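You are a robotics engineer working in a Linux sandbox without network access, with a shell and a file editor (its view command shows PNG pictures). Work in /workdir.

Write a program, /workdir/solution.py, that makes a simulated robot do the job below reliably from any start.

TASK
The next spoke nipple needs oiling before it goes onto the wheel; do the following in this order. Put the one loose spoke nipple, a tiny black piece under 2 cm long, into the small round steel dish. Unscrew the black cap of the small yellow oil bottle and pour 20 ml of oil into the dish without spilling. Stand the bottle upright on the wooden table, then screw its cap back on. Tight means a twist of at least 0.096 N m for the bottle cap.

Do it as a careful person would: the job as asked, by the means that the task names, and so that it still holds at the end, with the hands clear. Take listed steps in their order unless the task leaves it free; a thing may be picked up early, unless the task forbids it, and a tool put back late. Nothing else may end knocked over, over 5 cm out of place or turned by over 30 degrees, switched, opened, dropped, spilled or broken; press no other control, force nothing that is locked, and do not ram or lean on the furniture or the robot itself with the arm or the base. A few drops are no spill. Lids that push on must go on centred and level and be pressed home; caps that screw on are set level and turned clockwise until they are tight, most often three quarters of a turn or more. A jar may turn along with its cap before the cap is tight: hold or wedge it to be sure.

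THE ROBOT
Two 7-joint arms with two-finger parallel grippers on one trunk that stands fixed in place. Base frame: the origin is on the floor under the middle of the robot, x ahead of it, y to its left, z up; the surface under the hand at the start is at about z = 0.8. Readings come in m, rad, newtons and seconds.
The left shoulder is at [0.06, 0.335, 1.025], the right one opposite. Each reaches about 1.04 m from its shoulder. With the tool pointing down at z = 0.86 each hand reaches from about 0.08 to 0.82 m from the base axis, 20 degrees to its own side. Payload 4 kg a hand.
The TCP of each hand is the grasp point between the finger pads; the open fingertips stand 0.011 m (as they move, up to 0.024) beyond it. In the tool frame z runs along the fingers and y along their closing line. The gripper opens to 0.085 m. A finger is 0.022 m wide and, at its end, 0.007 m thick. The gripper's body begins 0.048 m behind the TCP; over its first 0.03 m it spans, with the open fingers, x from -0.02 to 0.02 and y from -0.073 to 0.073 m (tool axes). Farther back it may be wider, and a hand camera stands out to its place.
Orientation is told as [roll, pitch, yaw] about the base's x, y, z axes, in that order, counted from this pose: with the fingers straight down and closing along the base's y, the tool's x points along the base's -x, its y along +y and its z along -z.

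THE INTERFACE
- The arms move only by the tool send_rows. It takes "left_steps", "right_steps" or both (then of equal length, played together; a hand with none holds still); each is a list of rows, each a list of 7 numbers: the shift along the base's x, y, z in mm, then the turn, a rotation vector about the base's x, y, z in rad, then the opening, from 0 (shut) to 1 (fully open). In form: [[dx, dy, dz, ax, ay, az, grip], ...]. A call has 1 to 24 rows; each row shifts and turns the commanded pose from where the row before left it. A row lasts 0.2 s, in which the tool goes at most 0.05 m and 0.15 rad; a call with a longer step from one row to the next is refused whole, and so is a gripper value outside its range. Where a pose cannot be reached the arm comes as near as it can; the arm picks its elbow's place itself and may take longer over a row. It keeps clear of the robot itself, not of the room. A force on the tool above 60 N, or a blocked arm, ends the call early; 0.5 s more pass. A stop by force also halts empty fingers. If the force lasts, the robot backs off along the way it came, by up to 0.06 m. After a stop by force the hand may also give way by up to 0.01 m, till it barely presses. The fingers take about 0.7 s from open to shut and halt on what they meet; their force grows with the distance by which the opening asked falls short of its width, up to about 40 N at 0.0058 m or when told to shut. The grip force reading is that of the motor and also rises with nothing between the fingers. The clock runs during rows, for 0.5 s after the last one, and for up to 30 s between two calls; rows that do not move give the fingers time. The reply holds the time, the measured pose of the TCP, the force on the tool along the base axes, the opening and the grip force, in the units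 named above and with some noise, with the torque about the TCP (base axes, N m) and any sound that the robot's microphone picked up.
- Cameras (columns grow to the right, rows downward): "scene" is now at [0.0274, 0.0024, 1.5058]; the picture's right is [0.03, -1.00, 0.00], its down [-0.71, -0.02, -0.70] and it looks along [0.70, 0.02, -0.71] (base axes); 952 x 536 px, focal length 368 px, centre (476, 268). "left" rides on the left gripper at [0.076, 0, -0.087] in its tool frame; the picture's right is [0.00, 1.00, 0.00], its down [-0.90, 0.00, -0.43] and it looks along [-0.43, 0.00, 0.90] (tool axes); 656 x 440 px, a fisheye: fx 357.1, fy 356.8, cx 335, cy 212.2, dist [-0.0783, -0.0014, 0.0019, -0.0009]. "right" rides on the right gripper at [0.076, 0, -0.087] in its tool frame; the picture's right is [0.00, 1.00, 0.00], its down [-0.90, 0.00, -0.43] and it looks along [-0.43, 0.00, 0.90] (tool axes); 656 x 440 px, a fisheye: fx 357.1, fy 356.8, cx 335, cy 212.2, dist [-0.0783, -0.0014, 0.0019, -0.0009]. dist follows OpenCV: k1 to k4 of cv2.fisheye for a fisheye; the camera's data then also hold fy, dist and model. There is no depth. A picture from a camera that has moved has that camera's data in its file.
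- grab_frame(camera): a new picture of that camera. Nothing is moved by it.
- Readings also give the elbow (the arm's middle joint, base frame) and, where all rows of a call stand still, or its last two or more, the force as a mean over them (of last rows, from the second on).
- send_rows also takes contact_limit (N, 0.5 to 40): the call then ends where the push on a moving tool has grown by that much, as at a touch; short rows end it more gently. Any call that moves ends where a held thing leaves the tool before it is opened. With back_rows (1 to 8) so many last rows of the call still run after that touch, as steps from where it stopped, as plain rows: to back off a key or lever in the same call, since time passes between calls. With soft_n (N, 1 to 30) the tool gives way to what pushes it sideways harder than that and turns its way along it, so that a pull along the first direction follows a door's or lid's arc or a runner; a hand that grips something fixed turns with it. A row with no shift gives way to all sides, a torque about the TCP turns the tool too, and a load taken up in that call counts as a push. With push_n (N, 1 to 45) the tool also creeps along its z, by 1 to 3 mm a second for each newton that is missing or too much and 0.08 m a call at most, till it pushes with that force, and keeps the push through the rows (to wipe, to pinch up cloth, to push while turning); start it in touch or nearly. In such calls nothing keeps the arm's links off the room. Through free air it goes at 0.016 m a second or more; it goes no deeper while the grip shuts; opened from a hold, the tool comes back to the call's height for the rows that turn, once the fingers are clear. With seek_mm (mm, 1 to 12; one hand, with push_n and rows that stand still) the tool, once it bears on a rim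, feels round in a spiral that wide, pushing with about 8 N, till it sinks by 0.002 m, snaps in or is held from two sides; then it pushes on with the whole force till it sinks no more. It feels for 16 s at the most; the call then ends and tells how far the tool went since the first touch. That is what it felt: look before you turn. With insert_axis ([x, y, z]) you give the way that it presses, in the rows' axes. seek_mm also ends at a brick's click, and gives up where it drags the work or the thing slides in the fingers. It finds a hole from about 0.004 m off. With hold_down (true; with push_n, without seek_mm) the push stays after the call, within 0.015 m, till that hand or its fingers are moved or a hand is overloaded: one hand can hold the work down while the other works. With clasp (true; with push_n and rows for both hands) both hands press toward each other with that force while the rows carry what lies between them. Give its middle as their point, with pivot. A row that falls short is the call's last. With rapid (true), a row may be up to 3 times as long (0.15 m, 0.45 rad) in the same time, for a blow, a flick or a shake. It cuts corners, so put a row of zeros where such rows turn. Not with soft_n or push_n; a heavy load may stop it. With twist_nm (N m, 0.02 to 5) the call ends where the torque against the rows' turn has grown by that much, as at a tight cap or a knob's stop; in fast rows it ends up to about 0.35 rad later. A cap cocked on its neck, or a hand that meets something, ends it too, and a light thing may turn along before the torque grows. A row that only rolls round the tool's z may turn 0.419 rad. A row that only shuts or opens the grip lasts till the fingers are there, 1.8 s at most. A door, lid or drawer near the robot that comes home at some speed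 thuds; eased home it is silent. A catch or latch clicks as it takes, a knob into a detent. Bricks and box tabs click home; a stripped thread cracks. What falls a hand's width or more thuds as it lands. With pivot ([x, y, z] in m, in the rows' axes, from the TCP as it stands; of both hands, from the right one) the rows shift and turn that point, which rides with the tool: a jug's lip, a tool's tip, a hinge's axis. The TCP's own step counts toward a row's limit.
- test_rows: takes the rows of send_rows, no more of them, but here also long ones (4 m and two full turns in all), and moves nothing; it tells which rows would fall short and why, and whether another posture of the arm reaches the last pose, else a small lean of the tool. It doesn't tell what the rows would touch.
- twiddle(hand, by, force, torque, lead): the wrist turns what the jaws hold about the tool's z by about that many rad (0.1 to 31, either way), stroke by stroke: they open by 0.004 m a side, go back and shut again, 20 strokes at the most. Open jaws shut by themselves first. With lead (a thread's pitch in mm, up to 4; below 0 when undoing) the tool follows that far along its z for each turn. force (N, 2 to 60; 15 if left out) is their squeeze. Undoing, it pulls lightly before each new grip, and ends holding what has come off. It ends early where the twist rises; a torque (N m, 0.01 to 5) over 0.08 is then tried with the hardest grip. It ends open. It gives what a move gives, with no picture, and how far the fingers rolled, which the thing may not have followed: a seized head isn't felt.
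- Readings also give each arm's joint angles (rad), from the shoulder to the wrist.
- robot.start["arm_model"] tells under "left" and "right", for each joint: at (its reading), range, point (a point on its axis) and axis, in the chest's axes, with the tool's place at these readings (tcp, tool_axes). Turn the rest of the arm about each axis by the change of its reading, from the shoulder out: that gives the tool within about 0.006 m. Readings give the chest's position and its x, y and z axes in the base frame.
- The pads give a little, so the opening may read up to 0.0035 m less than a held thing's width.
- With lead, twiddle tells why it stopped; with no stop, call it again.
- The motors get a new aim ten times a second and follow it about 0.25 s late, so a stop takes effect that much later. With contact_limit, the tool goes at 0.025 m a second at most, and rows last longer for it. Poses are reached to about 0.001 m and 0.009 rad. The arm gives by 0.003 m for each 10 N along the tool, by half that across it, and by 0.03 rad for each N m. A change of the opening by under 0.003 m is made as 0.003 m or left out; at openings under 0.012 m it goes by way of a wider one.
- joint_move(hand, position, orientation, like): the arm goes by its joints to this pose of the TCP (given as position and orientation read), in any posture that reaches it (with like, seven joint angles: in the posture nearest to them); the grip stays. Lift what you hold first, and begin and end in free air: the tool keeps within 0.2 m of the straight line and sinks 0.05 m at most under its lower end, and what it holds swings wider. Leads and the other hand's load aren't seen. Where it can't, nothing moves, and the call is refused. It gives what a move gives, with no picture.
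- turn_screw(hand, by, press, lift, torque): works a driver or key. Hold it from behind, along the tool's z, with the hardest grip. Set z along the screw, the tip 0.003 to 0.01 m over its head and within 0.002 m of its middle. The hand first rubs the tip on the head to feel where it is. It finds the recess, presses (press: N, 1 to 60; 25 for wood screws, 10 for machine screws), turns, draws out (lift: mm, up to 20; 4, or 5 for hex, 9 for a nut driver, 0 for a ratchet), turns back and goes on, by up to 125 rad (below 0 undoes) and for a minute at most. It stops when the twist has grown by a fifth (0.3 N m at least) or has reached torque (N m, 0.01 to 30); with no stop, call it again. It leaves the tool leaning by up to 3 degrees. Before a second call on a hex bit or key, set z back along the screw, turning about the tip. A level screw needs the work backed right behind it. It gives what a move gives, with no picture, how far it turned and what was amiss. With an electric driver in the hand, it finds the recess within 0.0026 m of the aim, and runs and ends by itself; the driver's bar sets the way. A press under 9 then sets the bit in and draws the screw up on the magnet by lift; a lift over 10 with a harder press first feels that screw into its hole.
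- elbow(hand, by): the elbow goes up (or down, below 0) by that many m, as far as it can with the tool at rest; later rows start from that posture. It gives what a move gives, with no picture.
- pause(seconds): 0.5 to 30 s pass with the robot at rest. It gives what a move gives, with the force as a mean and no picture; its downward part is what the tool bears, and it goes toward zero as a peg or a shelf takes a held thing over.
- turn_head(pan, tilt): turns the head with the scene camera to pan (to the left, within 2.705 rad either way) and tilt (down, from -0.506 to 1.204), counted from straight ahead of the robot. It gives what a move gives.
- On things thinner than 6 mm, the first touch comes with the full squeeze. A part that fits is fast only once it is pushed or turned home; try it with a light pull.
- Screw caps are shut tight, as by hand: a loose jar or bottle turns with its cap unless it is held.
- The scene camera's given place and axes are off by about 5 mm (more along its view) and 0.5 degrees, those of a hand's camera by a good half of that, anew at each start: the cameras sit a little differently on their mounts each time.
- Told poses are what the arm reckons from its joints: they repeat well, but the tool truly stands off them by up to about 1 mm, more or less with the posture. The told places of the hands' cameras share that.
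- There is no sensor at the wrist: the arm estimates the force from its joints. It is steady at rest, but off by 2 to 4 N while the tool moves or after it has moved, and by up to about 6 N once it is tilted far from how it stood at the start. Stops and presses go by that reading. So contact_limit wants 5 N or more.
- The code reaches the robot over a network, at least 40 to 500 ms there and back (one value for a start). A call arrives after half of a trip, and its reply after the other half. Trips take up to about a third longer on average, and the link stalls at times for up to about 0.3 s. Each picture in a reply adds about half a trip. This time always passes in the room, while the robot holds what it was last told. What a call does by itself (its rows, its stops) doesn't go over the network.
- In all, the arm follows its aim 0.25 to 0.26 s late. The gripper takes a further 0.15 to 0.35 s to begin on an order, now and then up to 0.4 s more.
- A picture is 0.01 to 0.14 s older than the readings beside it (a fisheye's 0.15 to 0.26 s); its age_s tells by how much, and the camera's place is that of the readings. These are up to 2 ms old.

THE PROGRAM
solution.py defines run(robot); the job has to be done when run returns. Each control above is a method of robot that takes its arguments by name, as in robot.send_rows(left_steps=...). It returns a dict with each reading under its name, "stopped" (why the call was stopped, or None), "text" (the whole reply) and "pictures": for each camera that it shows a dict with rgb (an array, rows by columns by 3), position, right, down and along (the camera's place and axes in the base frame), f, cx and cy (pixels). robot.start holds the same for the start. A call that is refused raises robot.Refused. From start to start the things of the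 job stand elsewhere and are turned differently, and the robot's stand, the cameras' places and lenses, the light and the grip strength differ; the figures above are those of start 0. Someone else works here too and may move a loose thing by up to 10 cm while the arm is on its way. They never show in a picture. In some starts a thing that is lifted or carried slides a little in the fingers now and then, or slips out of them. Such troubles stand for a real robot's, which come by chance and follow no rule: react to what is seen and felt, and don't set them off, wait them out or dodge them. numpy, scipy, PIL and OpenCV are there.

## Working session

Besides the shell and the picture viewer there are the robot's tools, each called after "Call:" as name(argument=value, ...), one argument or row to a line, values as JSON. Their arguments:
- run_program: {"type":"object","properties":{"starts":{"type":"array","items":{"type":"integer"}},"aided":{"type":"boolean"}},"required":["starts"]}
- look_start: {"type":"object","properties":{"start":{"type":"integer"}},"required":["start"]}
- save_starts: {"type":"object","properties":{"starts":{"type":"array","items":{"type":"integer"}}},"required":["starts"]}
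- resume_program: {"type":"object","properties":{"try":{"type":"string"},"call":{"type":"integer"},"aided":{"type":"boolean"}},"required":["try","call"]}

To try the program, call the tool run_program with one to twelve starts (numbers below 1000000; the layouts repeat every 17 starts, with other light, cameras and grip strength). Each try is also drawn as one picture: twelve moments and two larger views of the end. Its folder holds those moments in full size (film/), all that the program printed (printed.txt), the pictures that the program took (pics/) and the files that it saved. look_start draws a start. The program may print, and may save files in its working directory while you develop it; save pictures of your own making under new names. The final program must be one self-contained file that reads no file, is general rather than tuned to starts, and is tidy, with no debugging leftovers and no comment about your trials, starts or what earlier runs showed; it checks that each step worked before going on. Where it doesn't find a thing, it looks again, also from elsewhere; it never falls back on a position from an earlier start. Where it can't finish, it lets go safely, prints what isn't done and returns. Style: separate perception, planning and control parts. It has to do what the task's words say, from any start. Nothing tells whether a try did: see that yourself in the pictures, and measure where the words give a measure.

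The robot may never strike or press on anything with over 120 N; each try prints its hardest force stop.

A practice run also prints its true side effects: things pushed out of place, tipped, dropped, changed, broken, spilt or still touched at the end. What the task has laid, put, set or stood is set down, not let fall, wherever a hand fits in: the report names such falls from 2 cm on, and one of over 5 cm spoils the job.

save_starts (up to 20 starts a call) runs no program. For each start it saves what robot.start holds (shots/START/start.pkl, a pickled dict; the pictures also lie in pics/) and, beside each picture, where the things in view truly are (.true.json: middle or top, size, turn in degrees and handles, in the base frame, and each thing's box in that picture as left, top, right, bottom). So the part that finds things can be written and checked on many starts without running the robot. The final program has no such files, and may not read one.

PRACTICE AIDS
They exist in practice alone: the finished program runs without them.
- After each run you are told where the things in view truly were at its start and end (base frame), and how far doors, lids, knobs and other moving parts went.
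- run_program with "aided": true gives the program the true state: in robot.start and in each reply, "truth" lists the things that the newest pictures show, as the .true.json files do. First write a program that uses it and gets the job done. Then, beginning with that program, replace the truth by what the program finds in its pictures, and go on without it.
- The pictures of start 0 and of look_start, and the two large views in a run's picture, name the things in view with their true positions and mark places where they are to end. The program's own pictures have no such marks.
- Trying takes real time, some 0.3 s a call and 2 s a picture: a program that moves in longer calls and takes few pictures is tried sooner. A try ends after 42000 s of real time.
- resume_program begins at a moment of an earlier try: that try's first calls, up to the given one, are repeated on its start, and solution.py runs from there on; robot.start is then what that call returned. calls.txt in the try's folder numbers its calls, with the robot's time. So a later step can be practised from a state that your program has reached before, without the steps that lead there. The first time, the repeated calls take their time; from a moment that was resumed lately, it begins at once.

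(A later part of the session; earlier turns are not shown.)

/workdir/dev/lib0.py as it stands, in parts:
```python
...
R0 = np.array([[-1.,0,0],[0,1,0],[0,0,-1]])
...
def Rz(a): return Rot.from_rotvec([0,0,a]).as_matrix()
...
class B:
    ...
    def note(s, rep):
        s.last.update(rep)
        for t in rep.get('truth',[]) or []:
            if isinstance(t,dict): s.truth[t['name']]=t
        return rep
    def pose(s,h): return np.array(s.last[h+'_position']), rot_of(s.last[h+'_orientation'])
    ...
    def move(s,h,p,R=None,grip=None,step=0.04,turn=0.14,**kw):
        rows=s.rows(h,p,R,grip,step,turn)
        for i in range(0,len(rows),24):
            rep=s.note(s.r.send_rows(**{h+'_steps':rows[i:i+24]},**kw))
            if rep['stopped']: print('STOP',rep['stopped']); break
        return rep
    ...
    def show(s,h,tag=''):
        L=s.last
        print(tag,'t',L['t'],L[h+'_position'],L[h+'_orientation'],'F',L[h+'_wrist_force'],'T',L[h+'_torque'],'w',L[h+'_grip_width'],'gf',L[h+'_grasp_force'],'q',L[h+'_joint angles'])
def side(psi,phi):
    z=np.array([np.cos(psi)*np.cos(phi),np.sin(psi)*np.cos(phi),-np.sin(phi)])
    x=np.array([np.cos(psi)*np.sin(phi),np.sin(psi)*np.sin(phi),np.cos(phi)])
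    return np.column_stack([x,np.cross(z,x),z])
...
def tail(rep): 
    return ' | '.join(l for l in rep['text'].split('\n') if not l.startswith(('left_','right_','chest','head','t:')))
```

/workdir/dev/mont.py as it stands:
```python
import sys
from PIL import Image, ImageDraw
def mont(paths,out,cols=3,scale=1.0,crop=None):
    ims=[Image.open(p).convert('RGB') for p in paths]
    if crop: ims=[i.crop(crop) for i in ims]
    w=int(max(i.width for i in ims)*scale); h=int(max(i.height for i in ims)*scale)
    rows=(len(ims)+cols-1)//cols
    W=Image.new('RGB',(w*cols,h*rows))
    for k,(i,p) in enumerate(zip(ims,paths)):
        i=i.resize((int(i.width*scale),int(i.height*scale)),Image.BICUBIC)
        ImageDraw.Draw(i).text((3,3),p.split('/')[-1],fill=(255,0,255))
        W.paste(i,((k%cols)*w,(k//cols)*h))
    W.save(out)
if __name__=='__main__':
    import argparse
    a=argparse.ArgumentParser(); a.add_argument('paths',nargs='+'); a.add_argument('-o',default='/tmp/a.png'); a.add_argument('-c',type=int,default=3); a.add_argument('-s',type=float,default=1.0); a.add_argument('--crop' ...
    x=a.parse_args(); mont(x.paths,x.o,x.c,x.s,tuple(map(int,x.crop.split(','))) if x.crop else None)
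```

Call:
resume_program(
  try="003_start2",
  call=24,
  aided=true,
)

```text
start 2: the program ran to its end; ended at 86 s after 17 calls; force stops 0; side effects: spoke oil is still touched; spoke oil/cap is still touched; picture: runs/004_start2/film.png
truly, at the start (base frame, m): spoke nipple middle [0.557, -0.171, 0.803], turned -91.0 degrees; nipple dish middle [0.424, -0.035, 0.811], turned -44.0 degrees; oil bottle middle [0.534, 0.206, 0.846], turned -78.0 degrees; lacing table top [0.69, 0.02, 0.8], turned -90.0 degrees; bottle cap middle [0.534, 0.206, 0.888], turned -78.0 degrees; spoke middle [0.598, 0.094, 0.802], turned 176.0 degrees; spoke middle [0.612, 0.084, 0.802], turned 4.0 degrees; spoke middle [0.639, 0.068, 0.802], turned 4.0 degrees; spoke middle [0.626, 0.085, 0.802], turned 177.0 degrees; spoke middle [0.667, 0.079, 0.802], turned 4.0 degrees; spoke middle [0.654, 0.097, 0.802], turned 5.0 degrees; spoke middle [0.681, 0.086, 0.802], turned 177.0 degrees; shop rag middle [0.675, 0.502, 0.801], its own corners [[0.571, 0.544, 0.801], [0.572, 0.544, 0.803], [0.771, 0.553, 0.802], [0.77, 0.555, 0.801]], 52% lying open; spoke middle [0.695, 0.078, 0.802], turned 177.0 degrees; spoke middle [0.71, 0.072, 0.802], turned 178.0 degrees; spoke middle [0.724, 0.074, 0.802], turned 178.0 degrees
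truly, at the end (base frame, m): spoke nipple middle [0.424, -0.03, 0.81], turned -95.0 degrees; nipple dish middle [0.424, -0.035, 0.811], turned -44.0 degrees; oil bottle middle [0.48, 0.089, 0.847], turned -78.0 degrees; lacing table top [0.69, 0.02, 0.8], turned -90.0 degrees; bottle cap middle [0.481, 0.088, 0.898], turned -28.0 degrees; spoke middle [0.598, 0.094, 0.802], turned 176.0 degrees; spoke middle [0.612, 0.084, 0.802], turned 4.0 degrees; spoke middle [0.626, 0.085, 0.802], turned 177.0 degrees; spoke middle [0.639, 0.068, 0.802], turned 4.0 degrees; spoke middle [0.654, 0.097, 0.802], turned 5.0 degrees; spoke middle [0.667, 0.079, 0.802], turned 4.0 degrees; spoke middle [0.681, 0.086, 0.802], turned 177.0 degrees; spoke middle [0.695, 0.078, 0.802], turned 177.0 degrees; spoke middle [0.71, 0.072, 0.802], turned 178.0 degrees; spoke middle [0.724, 0.074, 0.802], turned 178.0 degrees; spoke middle [0.736, 0.082, 0.802], turned 178.0 degrees
, 1.503, -1.098, 1.871, -0.232, 0.517, 2.068]
    {'name': 'oil bottle', 'centre': [0.48, 0.089, 0.847], 'size': [0.038, 0.038, 0.093], 'yaw': -79.0, 'tilt': 0, 'foot_top_z': [0.8, 0.893]}
    {'name': 'bottle cap', 'centre': [0.48, 0.089, 0.889], 'size': [0.018, 0.018, 0.016], 'yaw': -79.0, 'tilt': 0, 'foot_top_z': [0.881, 0.897]}
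over t 44.0 [0.48, 0.0892, 0.9696] [0.002, -0.002, 0.0] F [-1.3, 2.0, -0.7] T [-0.33, -0.33, -0.04] w 0.034 gf 0.1 q [0.548, 0.803, -0.555, 0.998, 0.393, 1.431, 2.129]
right joints allow a turn about the tool's z of: [5.76, -1.047]
every row is in reach
over t 46.2 [0.4797, 0.0892, 0.9305] [0.0, 0.0, 0.0] F [0.9, 1.1, -0.9] T [-0.16, -0.08, 0.07] w 0.034 gf 0.0 q [0.539, 0.831, -0.548, 1.075, 0.407, 1.335, 2.112]
right joints allow a turn about the tool's z of: [5.76, -1.047]
at t 48.1 [0.4804, 0.0883, 0.9055] [0.0, 0.0, 0.0] F [0.2, 0.8, 0.5] T [-0.35, -0.21, 0.08] w 0.034 gf 0.0 q [0.536, 0.852, -0.541, 1.117, 0.417, 1.276, 2.1]
right joints allow a turn about the tool's z of: [5.934, -1.222]
t: 85.1
left_position: [0.4797, 0.0936, 0.8424]
left_orientation: [0.003, 1.307, 1.573]
left_wrist_force: [4.4, -0.1, -0.1]
left_torque: [0.5, 0.01, -0.44]
left_grip_width: 0.037
left_grasp_force: 32.7
left_joint angles: [-0.81, 1.501, -1.1, 1.873, -0.232, 0.517, 2.066]
left_elbow: [0.3431, 0.64, 1.0599]
right_position: [0.4805, 0.0879, 0.9152]
right_orientation: [0.005, -0.009, 0.874]
right_wrist_force: [0.0, 1.6, -1.2]
right_torque: [-0.29, -0.13, -0.06]
right_grip_width: 0.0172
right_grasp_force: 33.1
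right_joint angles: [0.44, 0.899, -0.785, 1.112, 0.602, 1.339, 2.869]
right_elbow: [0.359, -0.1981, 1.2901]
chest position: [0.0002, 0.0001, 1.0249]
chest axes: [[1.0, 0.0, 0.0], [0.0, 1.0, 0.0], [0.0, 0.0, 1.0]]
head pan, tilt: [0.045, 0.871]
fingers rolled: -7.156
strokes: 3
stopped: it has come off its thread and is still held
 t 85.1 [0.4805, 0.0879, 0.9152] [0.005, -0.009, 0.874] F [0.0, 1.6, -1.2] T [-0.29, -0.13, -0.06] w 0.0172 gf 33.1 q [0.44, 0.899, -0.785, 1.112, 0.602, 1.339, 2.869]
 t 85.1 [0.4797, 0.0936, 0.8424] [0.003, 1.307, 1.573] F [4.4, -0.1, -0.1] T [0.5, 0.01, -0.44] w 0.037 gf 32.7 q [-0.81, 1.501, -1.1, 1.873, -0.232, 0.517, 2.066]
    {'name': 'oil bottle', 'centre': [0.48, 0.089, 0.847], 'size': [0.038, 0.038, 0.093], 'yaw': -78.0, 'tilt': 0, 'foot_top_z': [0.8, 0.894]}
    {'name': 'bottle cap', 'centre': [0.481, 0.088, 0.898], 'size': [0.018, 0.018, 0.016], 'yaw': -28.0, 'tilt': 1, 'foot_top_z': [0.89, 0.906]}
```

```bash
cd /workdir; head -3 runs/004_start2/printed.txt | cut -c1-250; tail -20 runs/004_start2/calls.txt; python3 dev/mont.py $(ls runs/004_start2/pics/*.png | tail -8| grep -v scene) -s 0.9 -c 3
```

```text
 t 34.3 [0.5339, 0.2108, 0.8421] [-0.002, 1.306, 1.572] F [3.1, 0.0, 0.8] T [0.53, 0.11, -0.36] w 0.037 gf 32.6 q [-0.915, 1.456, -1.031, 1.587, -0.197, 0.916, 2.051]
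 t 34.3 [0.4241, -0.1349, 1.0503] [-0.002, 0.004, 0.002] F [0.0, 2.9, 0.2] T [-0.59, -0.15, 0.06] w 0.0429 gf 0.0 q [0.03, 0.323, -0.634, 1.524, 0.192, 1.363, 2.464]
above t 39.1 [0.4805, 0.0939, 0.8449] [0.003, 1.309, 1.573] F [4.9, 0.1, 1.2] T [0.65, 0.17, -0.46] w 0.037 gf 32.4 q [-0.81, 1.496, -1.101, 1.873, -0.236, 0.52, 2.065]
22 31.6 s send_rows
23 31.8 s grab_frame
24 34.3 s send_rows
25 35.7 s send_rows
26 37.8 s send_rows
27 39.1 s send_rows
28 41.4 s send_rows
29 41.5 s grab_frame
30 44.0 s send_rows
31 44.2 s grab_frame
32 44.5 s test_rows
33 46.2 s send_rows
34 46.4 s grab_frame
35 48.1 s send_rows
36 48.3 s grab_frame
37 48.6 s grab_frame
38 48.8 s grab_frame
39 85.1 s twiddle
40 85.3 s grab_frame
41 85.5 s grab_frame
```

View /tmp/a.png

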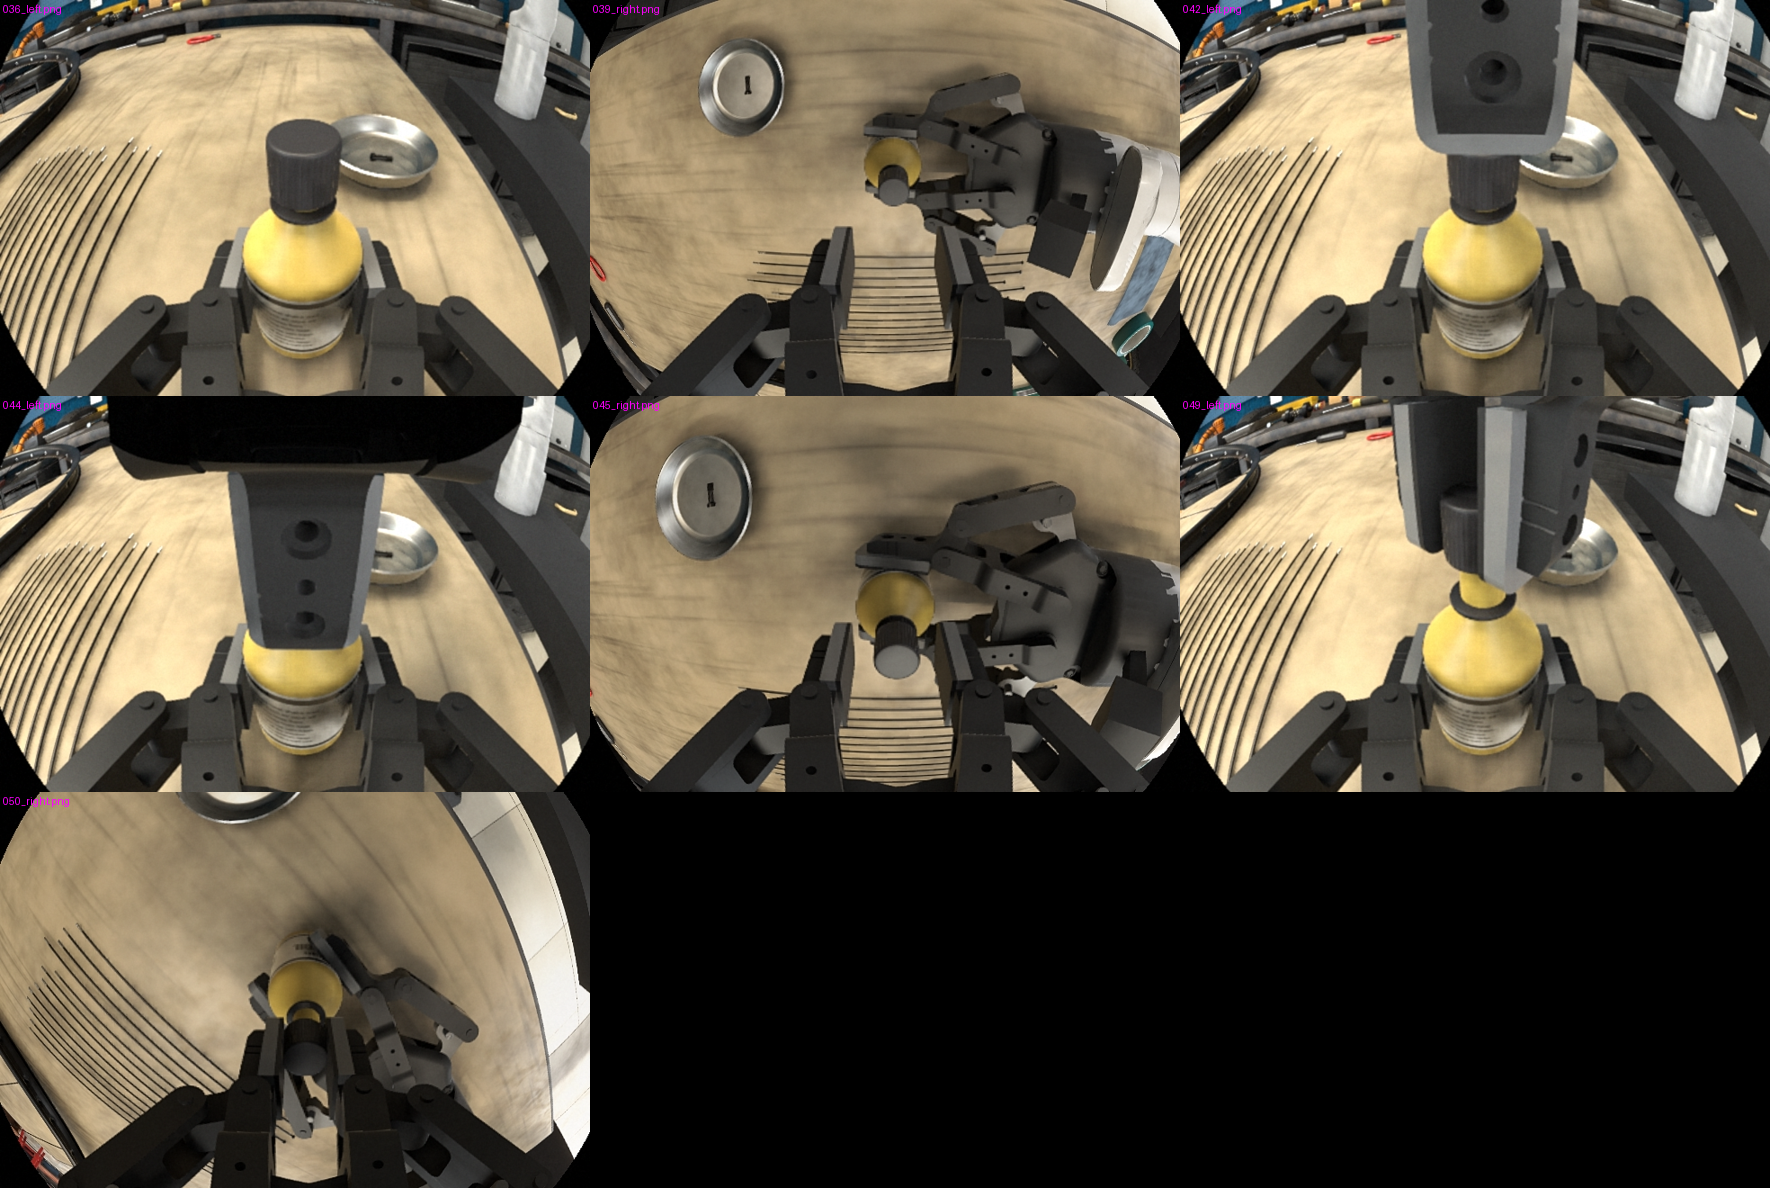

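```bash
cd /workdir/dev && cat > e4.py <<'EOF'
def run(robot):
    b=B(robot); b.grip={'left':0,'right':0}
    p,R=b.pose('right')
    b.move('right',p+[0,0,0.04],step=0.01)
    b.note(robot.grab_frame(camera='left'))
    D=np.array([0.424,-0.035,0.8])
    b.move('right',[0.45,-0.15,1.0],R0)
    Rv=side(np.radians(90),np.radians(62))
    cam=D+[0,-0.10,0.15]
    pv=cam-Rv@np.array([0.076,0,-0.087])
    print(pv)
    Rv=R0
    pv=np.array([0.47,-0.135,0.875])
    b.move('right',pv,Rv); b.show('right')
    b.note(robot.grab_frame(camera='right'))
    p,R=b.pose('left')
    mouth=R.T@(np.array([0.480,0.089,0.893])-p); axis=R.T@np.array([0,0,1.])
    print('mouth',mouth,axis)
    b.move('left',p+[0,0,0.04],R,step=0.01)
    def at(roll,lipz):
        Rn=R@Rz(-roll); a=Rn@axis
        dn=np.array([0,0,-1.]); dn=dn-a*(a@dn); dn/=np.linalg.norm(dn)
        lip=np.array([D[0]-0.005,D[1],lipz])
        return lip-0.005*dn-Rn@mouth,Rn,np.degrees(np.arccos(a[2]))
    P,Rn,t=at(np.radians(20),0.93); b.move('left',P,Rn,step=0.015,turn=0.05)
    for deg in (35,45):
        P,Rn,t=at(np.radians(deg),0.865+0.055*np.cos(np.radians(deg))); b.move('left',P,Rn,step=0.01,turn=0.05)
    for deg in range(55,112,4):
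        P,Rn,t=at(np.radians(deg),0.865+max(0,0.04*np.cos(np.radians(deg)))); rep=b.move('left',P,Rn,step=0.01,turn=0.03)
        b.note(robot.grab_frame(camera='right'))
        rep2=b.note(robot.pause(seconds=3))
        print(deg,round(t,1),rep2['t'],rep2['left_mean force'],rep2['left_torque'],tail(rep),tail(rep2))
        print('   ',b.truth['oil bottle'],b.truth['nipple dish'])
    b.note(robot.grab_frame(camera='left'))
    b.note(robot.grab_frame(camera='scene'))
    P,Rn,t=at(np.radians(45),0.90); b.move('left',P,Rn,step=0.01,turn=0.1)
    b.note(robot.grab_frame(camera='right'))
    print(b.truth)
EOF
cat lib0.py e4.py > ../solution.py
```

```text
(no output)
```

Call:
resume_program(
  try="004_start2",
  call=39,
  aided=true,
)

```text
start 2: the program ran to its end; ended at 182 s after 58 calls; force stops 0; side effects: spoke oil tipped; spoke oil is still touched; spoke oil/cap is still touched; picture: runs/005_start2/film.png
truly, at the start (base frame, m): spoke nipple middle [0.557, -0.171, 0.803], turned -91.0 degrees; nipple dish middle [0.424, -0.035, 0.811], turned -44.0 degrees; oil bottle middle [0.534, 0.206, 0.846], turned -78.0 degrees; lacing table top [0.69, 0.02, 0.8], turned -90.0 degrees; bottle cap middle [0.534, 0.206, 0.888], turned -78.0 degrees; spoke middle [0.598, 0.094, 0.802], turned 176.0 degrees; spoke middle [0.612, 0.084, 0.802], turned 4.0 degrees; spoke middle [0.639, 0.068, 0.802], turned 4.0 degrees; spoke middle [0.626, 0.085, 0.802], turned 177.0 degrees; spoke middle [0.667, 0.079, 0.802], turned 4.0 degrees; spoke middle [0.654, 0.097, 0.802], turned 5.0 degrees; spoke middle [0.681, 0.086, 0.802], turned 177.0 degrees; shop rag middle [0.675, 0.502, 0.801], its own corners [[0.571, 0.544, 0.801], [0.572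, 0.544, 0.803], [0.771, 0.553, 0.802], [0.77, 0.555, 0.801]], 52% lying open; spoke middle [0.695, 0.078, 0.802], turned 177.0 degrees; spoke middle [0.71, 0.072, 0.802], turned 178.0 degrees; spoke middle [0.724, 0.074, 0.802], turned 178.0 degrees
truly, at the end (base frame, m): nipple dish middle [0.424, -0.035, 0.811], turned -44.0 degrees; oil bottle middle [0.385, -0.04, 0.87], turned -70.0 degrees; lacing table top [0.69, 0.02, 0.8], turned -90.0 degrees; bottle cap middle [0.47, -0.135, 0.858], turned -79.0 degrees; spoke middle [0.598, 0.094, 0.802], turned 176.0 degrees; spoke middle [0.612, 0.084, 0.802], turned 4.0 degrees; spoke middle [0.639, 0.068, 0.802], turned 4.0 degrees; spoke middle [0.626, 0.085, 0.802], turned 177.0 degrees; spoke middle [0.667, 0.079, 0.802], turned 4.0 degrees; spoke middle [0.654, 0.097, 0.802], turned 5.0 degrees; spoke middle [0.681, 0.086, 0.802], turned 177.0 degrees; spoke middle [0.695, 0.078, 0.802], turned 177.0 degrees; spoke middle [0.71, 0.072, 0.802], turned 178.0 degrees; spoke middle [0.724, 0.074, 0.802], turned 178.0 degrees; spoke middle [0.736, 0.082, 0.802], turned 178.0 degrees; spoke middle [0.751, 0.089, 0.802], turned 5.0 degrees
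57, 0.06] [0.49, 0.1, -0.53] left joints allow a turn about the tool's z of: [4.538, -4.538] 
    {'name': 'oil bottle', 'centre': [0.376, -0.048, 0.872], 'size': [0.038, 0.038, 0.093], 'yaw': -76.0, 'tilt': 95, 'foot_top_z': [0.843, 0.902]} {'name': 'nipple dish', 'centre': [0.424, -0.035, 0.811], 'size': [0.084, 0.082, 0.021], 'yaw': -44.0, 'tilt': 0, 'foot_top_z': [0.8, 0.821]}
103 98.1 167.2 [3.52, -1.33, -1.24] [0.4, 0.08, -0.37] left joints allow a turn about the tool's z of: [4.538, -4.363] 
    {'name': 'oil bottle', 'centre': [0.377, -0.049, 0.876], 'size': [0.038, 0.038, 0.093], 'yaw': -77.0, 'tilt': 98, 'foot_top_z': [0.843, 0.908]} {'name': 'nipple dish', 'centre': [0.424, -0.035, 0.811], 'size': [0.084, 0.082, 0.021], 'yaw': -44.0, 'tilt': 0, 'foot_top_z': [0.8, 0.821]}
107 101.8 172.5 [2.45, -1.94, -1.36] [0.33, -0.09, -0.3] left joints allow a turn about the tool's z of: [4.712, -4.363] 
    {'name': 'oil bottle', 'centre': [0.379, -0.051, 0.878], 'size': [0.038, 0.038, 0.093], 'yaw': -78.0, 'tilt': 102, 'foot_top_z': [0.843, 0.914]} {'name': 'nipple dish', 'centre': [0.424, -0.035, 0.811], 'size': [0.084, 0.082, 0.021], 'yaw': -44.0, 'tilt': 0, 'foot_top_z': [0.8, 0.821]}
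111 105.4 177.7 [2.04, -1.9, 0.61] [0.63, -0.11, -0.14] left joints allow a turn about the tool's z of: [4.712, -4.189] 
    {'name': 'oil bottle', 'centre': [0.379, -0.049, 0.881], 'size': [0.038, 0.038, 0.093], 'yaw': -79.0, 'tilt': 106, 'foot_top_z': [0.843, 0.919]} {'name': 'nipple dish', 'centre': [0.424, -0.035, 0.811], 'size': [0.084, 0.082, 0.021], 'yaw': -44.0, 'tilt': 0, 'foot_top_z': [0.8, 0.821]}
{'spoke nipple': {'name': 'spoke nipple', 'centre': [0.424, -0.03, 0.81], 'size': [0.006, 0.006, 0.016], 'yaw': -95.0, 'tilt': 83, 'foot_top_z': [0.804, 0.815]}, 'nipple dish': {'name': 'nipple dish', 'centre': [0.424, -0.035, 0.811], 'size': [0.084, 0.082, 0.021], 'yaw': -44.0, 'tilt': 0, 'foot_top_z': [0.8, 0.821]}, 'oil bottle': {'name': 'oil bottle', 'centre': [0.385, -0.04, 0.87], 'size': [0.038, 0.038, 0.093], 'yaw': -70.0, 'tilt': 43, 'foot_top_z': [0.819, 0.92]}, 'lacing table': {'name': 'lacing table', 'top': [0.69, 0.02, 0.8], 'size': [1.22, 0.7], 'yaw': -90.0}, 'bottle cap': {'name': 'bottle cap', 'centre': [0.47, -0.135, 0.858], 'size': [0.018, 0.018, 0.016], 'yaw': -79.0, 'tilt': 1, 'foot_top_z': [0.85, 0.866]}, 'spoke': {'name': 'spoke', 'centre': [0.751, 0.089, 0.802], 'size': [0.004, 0.004, 0.296], 'yaw': 5.0, 'tilt': 90, 'foot_top_z': [0.799, 0.804]}}
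```

```bash
cd /workdir; grep -v "^    {" runs/005_start2/printed.txt | cut -c1-200 | head -24; ls runs/005_start2/pics/*.png | wc -l; python3 dev/mont.py $(ls runs/005_start2/pics/*right.png | tail -17) -s 0.9 -c 6 --crop 320,40,656,380
```

```text
[ 0.424      -0.16125999  0.83750372]
 t 90.7 [0.4704, -0.1341, 0.8742] [-0.002, -0.002, 0.0] F [-0.1, 2.3, 0.6] T [-0.44, -0.2, 0.0] w 0.0172 gf 32.7 q [0.033, 0.628, -0.632, 1.721, 0.449, 0.939, 2.297]
mouth [ 0.05012727 -0.00018208 -0.00846367] [ 9.65407055e-01  5.21494498e-04 -2.60746901e-01]
55 52.9 104.6 [3.73, -1.35, 0.26] [0.75, 0.05, -0.34] left joints allow a turn about the tool's z of: [3.665, -5.236] 
59 56.8 109.8 [3.81, -0.26, -0.98] [0.45, -0.05, -0.31] left joints allow a turn about the tool's z of: [3.84, -5.236] 
63 60.6 115.2 [3.98, -0.93, 0.12] [0.59, 0.02, -0.52] left joints allow a turn about the tool's z of: [3.84, -5.236] 
67 64.4 120.4 [4.69, -0.34, 1.95] [0.72, 0.08, -0.57] left joints allow a turn about the tool's z of: [3.84, -5.061] 
71 68.2 125.6 [3.8, -0.23, 1.28] [0.78, 0.04, -0.4] left joints allow a turn about the tool's z of: [4.014, -5.061] 
75 72.0 130.8 [4.02, -2.14, -0.13] [0.62, 0.02, -0.46] left joints allow a turn about the tool's z of: [4.014, -4.887] 
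79 75.8 136.0 [3.74, -1.06, -0.12] [0.51, 0.03, -0.42] left joints allow a turn about the tool's z of: [4.189, -4.887] 
83 79.5 141.2 [4.55, -1.12, 0.29] [0.57, 0.09, -0.53] left joints allow a turn about the tool's z of: [4.189, -4.712] 
87 83.3 146.4 [3.29, -1.97, 0.13] [0.68, -0.09, -0.31] left joints allow a turn about the tool's z of: [4.363, -4.712] 
91 87.0 151.7 [4.43, -2.23, 0.45] [0.74, 0.1, -0.52] left joints allow a turn about the tool's z of: [4.363, -4.712] 
95 90.8 156.9 [4.63, -0.28, 0.94] [0.58, 0.08, -0.62] left joints allow a turn about the tool's z of: [4.363, -4.538] 
99 94.5 162.1 [4.29, -0.57, 0.06] [0.49, 0.1, -0.53] left joints allow a turn about the tool's z of: [4.538, -4.538] 
103 98.1 167.2 [3.52, -1.33, -1.24] [0.4, 0.08, -0.37] left joints allow a turn about the tool's z of: [4.538, -4.363] 
107 101.8 172.5 [2.45, -1.94, -1.36] [0.33, -0.09, -0.3] left joints allow a turn about the tool's z of: [4.712, -4.363] 
111 105.4 177.7 [2.04, -1.9, 0.61] [0.63, -0.11, -0.14] left joints allow a turn about the tool's z of: [4.712, -4.189] 
{'spoke nipple': {'name': 'spoke nipple', 'centre': [0.424, -0.03, 0.81], 'size': [0.006, 0.006, 0.016], 'yaw': -95.0, 'tilt': 83, 'foot_top_z': [0.804, 0.815]}, 'nipple dish': {'name': 'nipple dish',
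20
```

View /tmp/a.png

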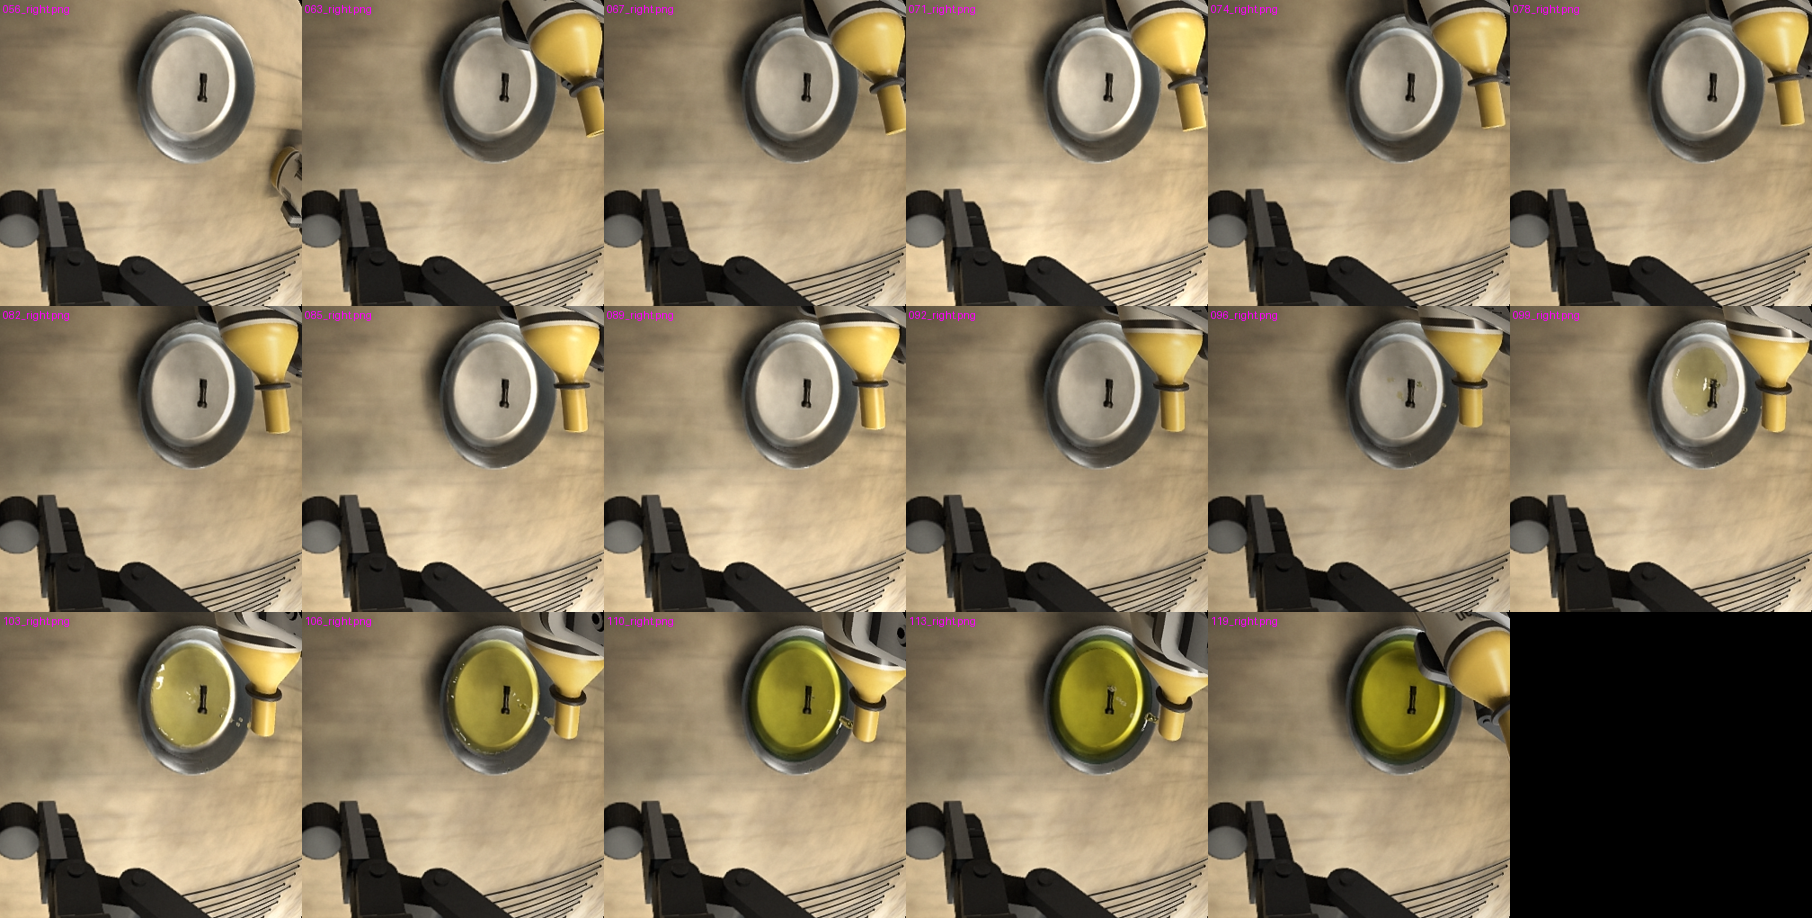

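```bash
cd /workdir; python3 dev/mont.py runs/005_start2/pics/{056,099,103,106,110,119}_right.png -s 3.2 -c 3 --crop 460,40,656,240; ls -la --time-style=full-iso runs/005_start2/pics/*.png | awk '{print $7,$9}' | head -30; ls runs/005_start2/pics/ | tail -8
```

```text
00:00:00.000000000 runs/005_start2/pics/052_left.png
00:00:00.000000000 runs/005_start2/pics/056_right.png
00:00:00.000000000 runs/005_start2/pics/063_right.png
00:00:00.000000000 runs/005_start2/pics/067_right.png
00:00:00.000000000 runs/005_start2/pics/071_right.png
00:00:00.000000000 runs/005_start2/pics/074_right.png
00:00:00.000000000 runs/005_start2/pics/078_right.png
00:00:00.000000000 runs/005_start2/pics/082_right.png
00:00:00.000000000 runs/005_start2/pics/085_right.png
00:00:00.000000000 runs/005_start2/pics/089_right.png
00:00:00.000000000 runs/005_start2/pics/092_right.png
00:00:00.000000000 runs/005_start2/pics/096_right.png
00:00:00.000000000 runs/005_start2/pics/099_right.png
00:00:00.000000000 runs/005_start2/pics/103_right.png
00:00:00.000000000 runs/005_start2/pics/106_right.png
00:00:00.000000000 runs/005_start2/pics/110_right.png
00:00:00.000000000 runs/005_start2/pics/113_right.png
00:00:00.000000000 runs/005_start2/pics/116_left.png
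00:00:00.000000000 runs/005_start2/pics/117_scene.png
00:00:00.000000000 runs/005_start2/pics/119_right.png
113_right.json
113_right.png
116_left.json
116_left.png
117_scene.json
117_scene.png
119_right.json
119_right.png
```

View /tmp/a.png

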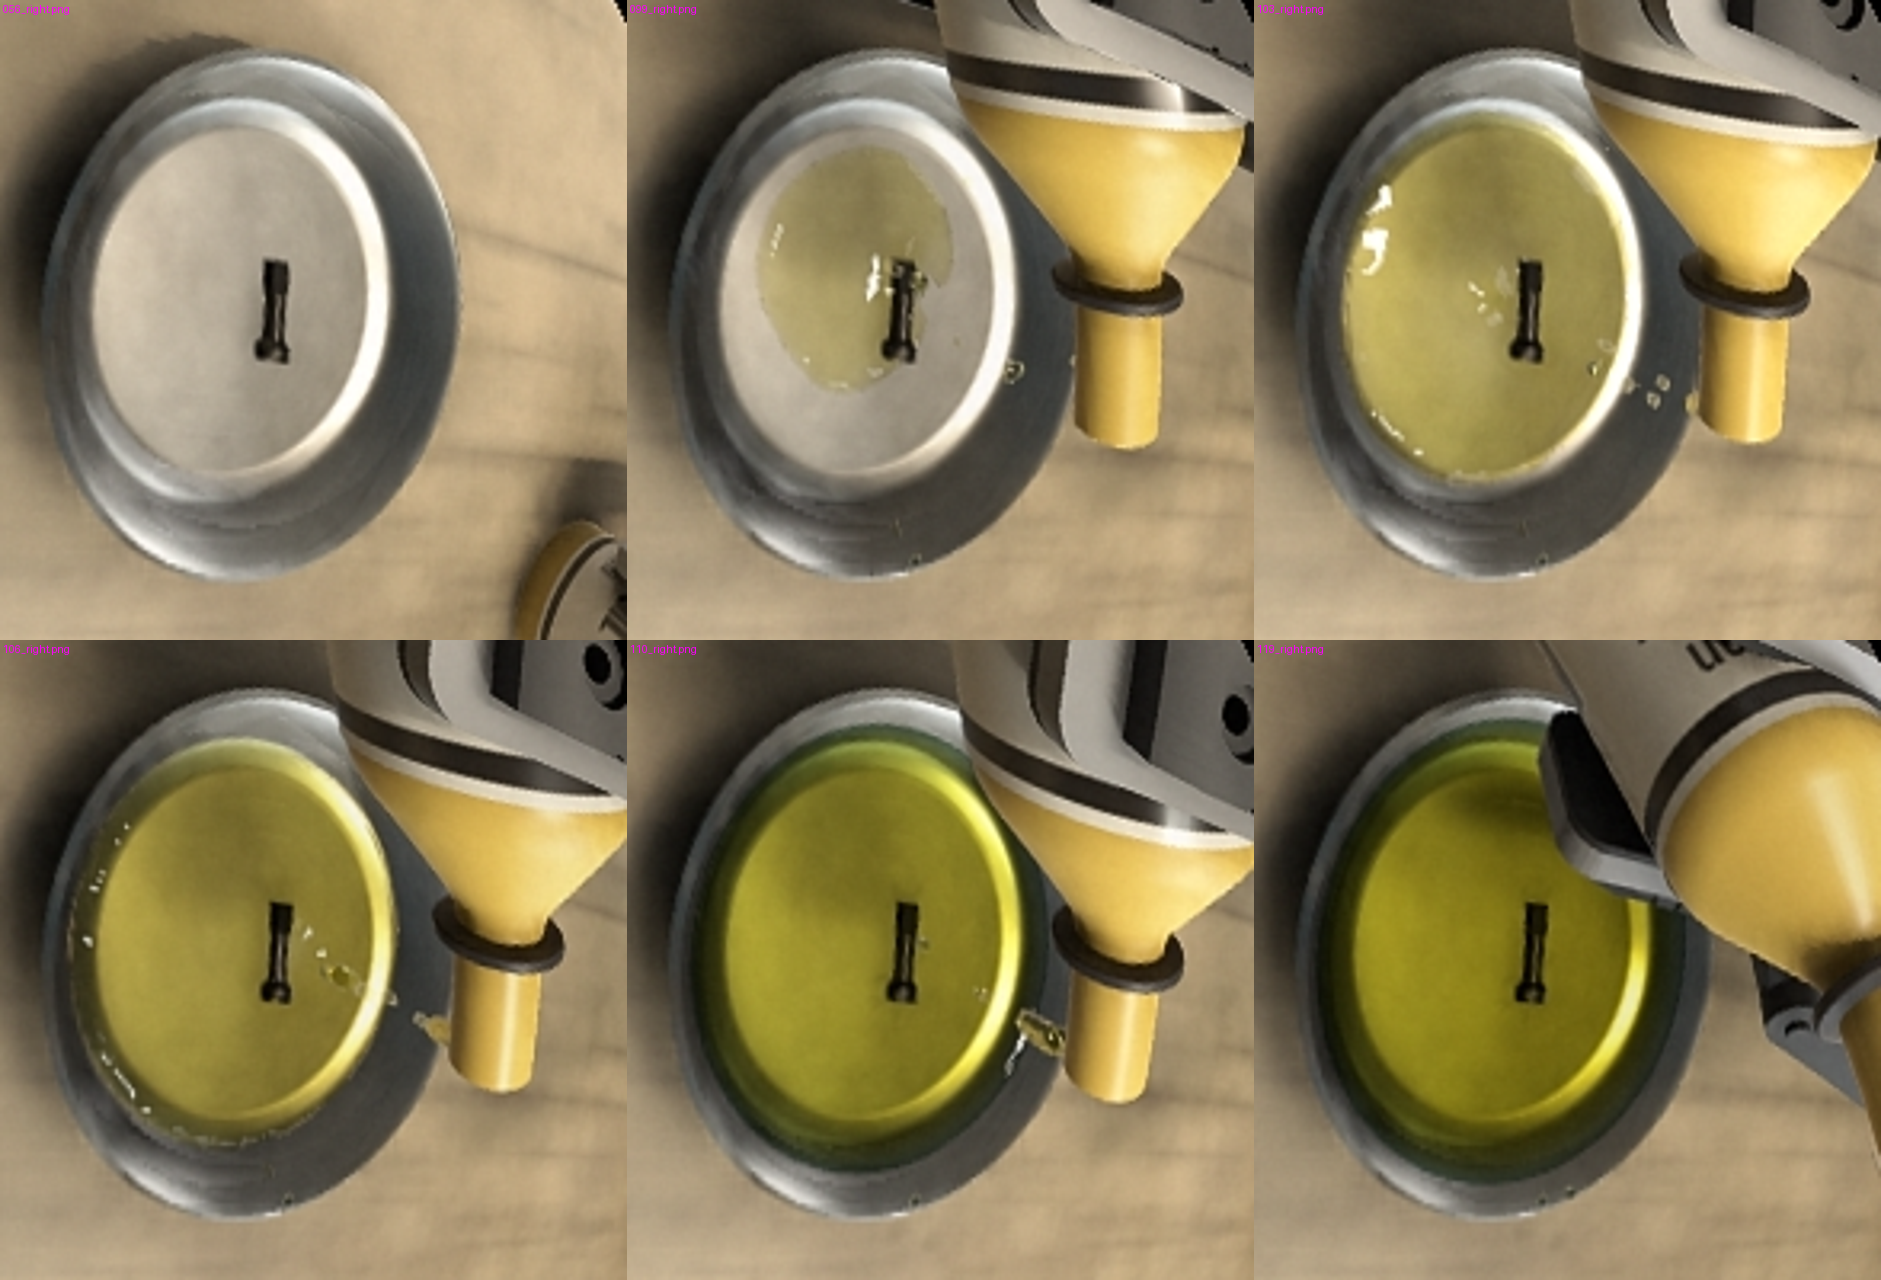

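View /workdir/runs/005_start2/film.png

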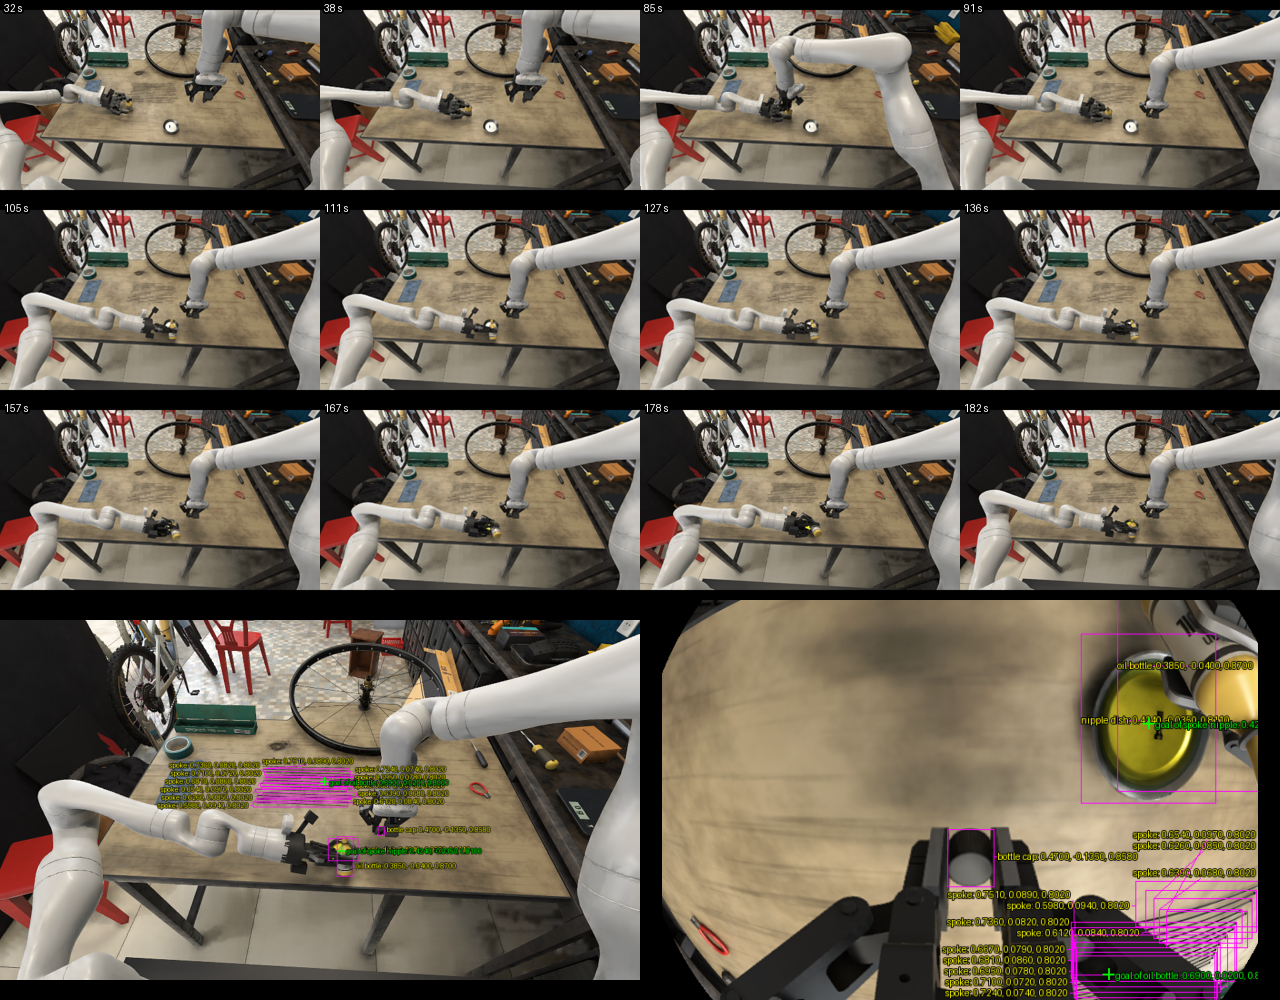

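```bash
cd /workdir/dev && cat > geo.py <<'EOF'
import numpy as np, json, cv2
from PIL import Image
def load(path):
    d=json.load(open(path.replace('.png','.json')))
    d={k:(np.array(v) if isinstance(v,list) else v) for k,v in d.items()}
    d['rgb']=np.array(Image.open(path).convert('RGB'))
    return d
def project(c,P):
    P=np.asarray(P,float)-c['position']
    x,y,z=P@c['right'],P@c['down'],P@c['along']
    if c.get('model')=='fisheye':
        r=np.hypot(x,y)+1e-12; t=np.arctan2(r,z); k=c['dist']
        td=t*(1+k[0]*t**2+k[1]*t**4+k[2]*t**6+k[3]*t**8)
        return np.stack([c['cx']+c['f']*td*x/r,c['cy']+c['fy']*td*y/r],-1)
    return np.stack([c['cx']+c['f']*x/z,c['cy']+c['f']*y/z],-1)
def ray(c,uv):
    uv=np.asarray(uv,float)
    x=(uv[...,0]-c['cx'])/c['f']; y=(uv[...,1]-c['cy'])/c.get('fy',c['f'])
    if c.get('model')=='fisheye':
        td=np.hypot(x,y)+1e-12; t=td.copy(); k=c['dist']
        for _ in range(10): t=td/(1+k[0]*t**2+k[1]*t**4+k[2]*t**6+k[3]*t**8)
        s=np.sin(t)/td; v=np.stack([x*s,y*s,np.cos(t)],-1)
    else:
        v=np.stack([x,y,np.ones_like(x)],-1); v/=np.linalg.norm(v,axis=-1,keepdims=True)
    return v@np.array([c['right'],c['down'],c['along']])
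def sample(img,uv):
    return cv2.remap(img.astype(np.float32),uv[...,0].astype(np.float32),uv[...,1].astype(np.float32),cv2.INTER_LINEAR)
def ortho(c,ctr,z,half,n):
    g=np.linspace(half,-half,n); X,Y=np.meshgrid(g,g,indexing='ij')
    P=np.stack([ctr[0]+X,ctr[1]+Y,np.full_like(X,z)],-1)
    return sample(c['rgb'],project(c,P))
def circle(ctr,r,z,n=120):
    a=np.linspace(0,2*np.pi,n,endpoint=False)
    return np.stack([ctr[0]+r*np.cos(a),ctr[1]+r*np.sin(a),np.full(n,z)],-1)
EOF
cat > /tmp/t.py <<'EOF'
import sys; sys.path.insert(0,'/workdir/dev')
from geo import *
R='/workdir/runs/'
ps=['002_start2/pics/025_right.png','002_start2/pics/002_right.png','004_start2/pics/045_right.png','005_start2/pics/056_right.png','004_start2/pics/036_left.png','005_start2/pics/116_left.png']
D=np.array([0.424,-0.035])
T=[]
for p in ps:
    c=load(R+p); u=project(c,[*D,0.812]); d=np.linalg.norm(c['position']-[*D,0.812]); h=int(0.05/d*357)
    S=600/(2*h)
    M=np.array([[S,0,300-S*u[0]],[0,S,300-S*u[1]]])
    im=cv2.warpAffine(c['rgb'],M,(600,600),flags=cv2.INTER_CUBIC)
    for r,z,col in [(0.041,0.821,(255,0,0)),(0.026,0.803,(0,255,0)),(0.026,0.807,(0,0,255))]:
        for q in project(c,circle(D,r,z,60)): cv2.circle(im,tuple(np.round(M@[*q,1]).astype(int)),1,col,-1)
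    T.append(im)
Image.fromarray(np.vstack([np.hstack(T[:3]),np.hstack(T[3:])])).save('/tmp/a.png')
EOF
python3 /tmp/t.py
```

```text
(no output)
```

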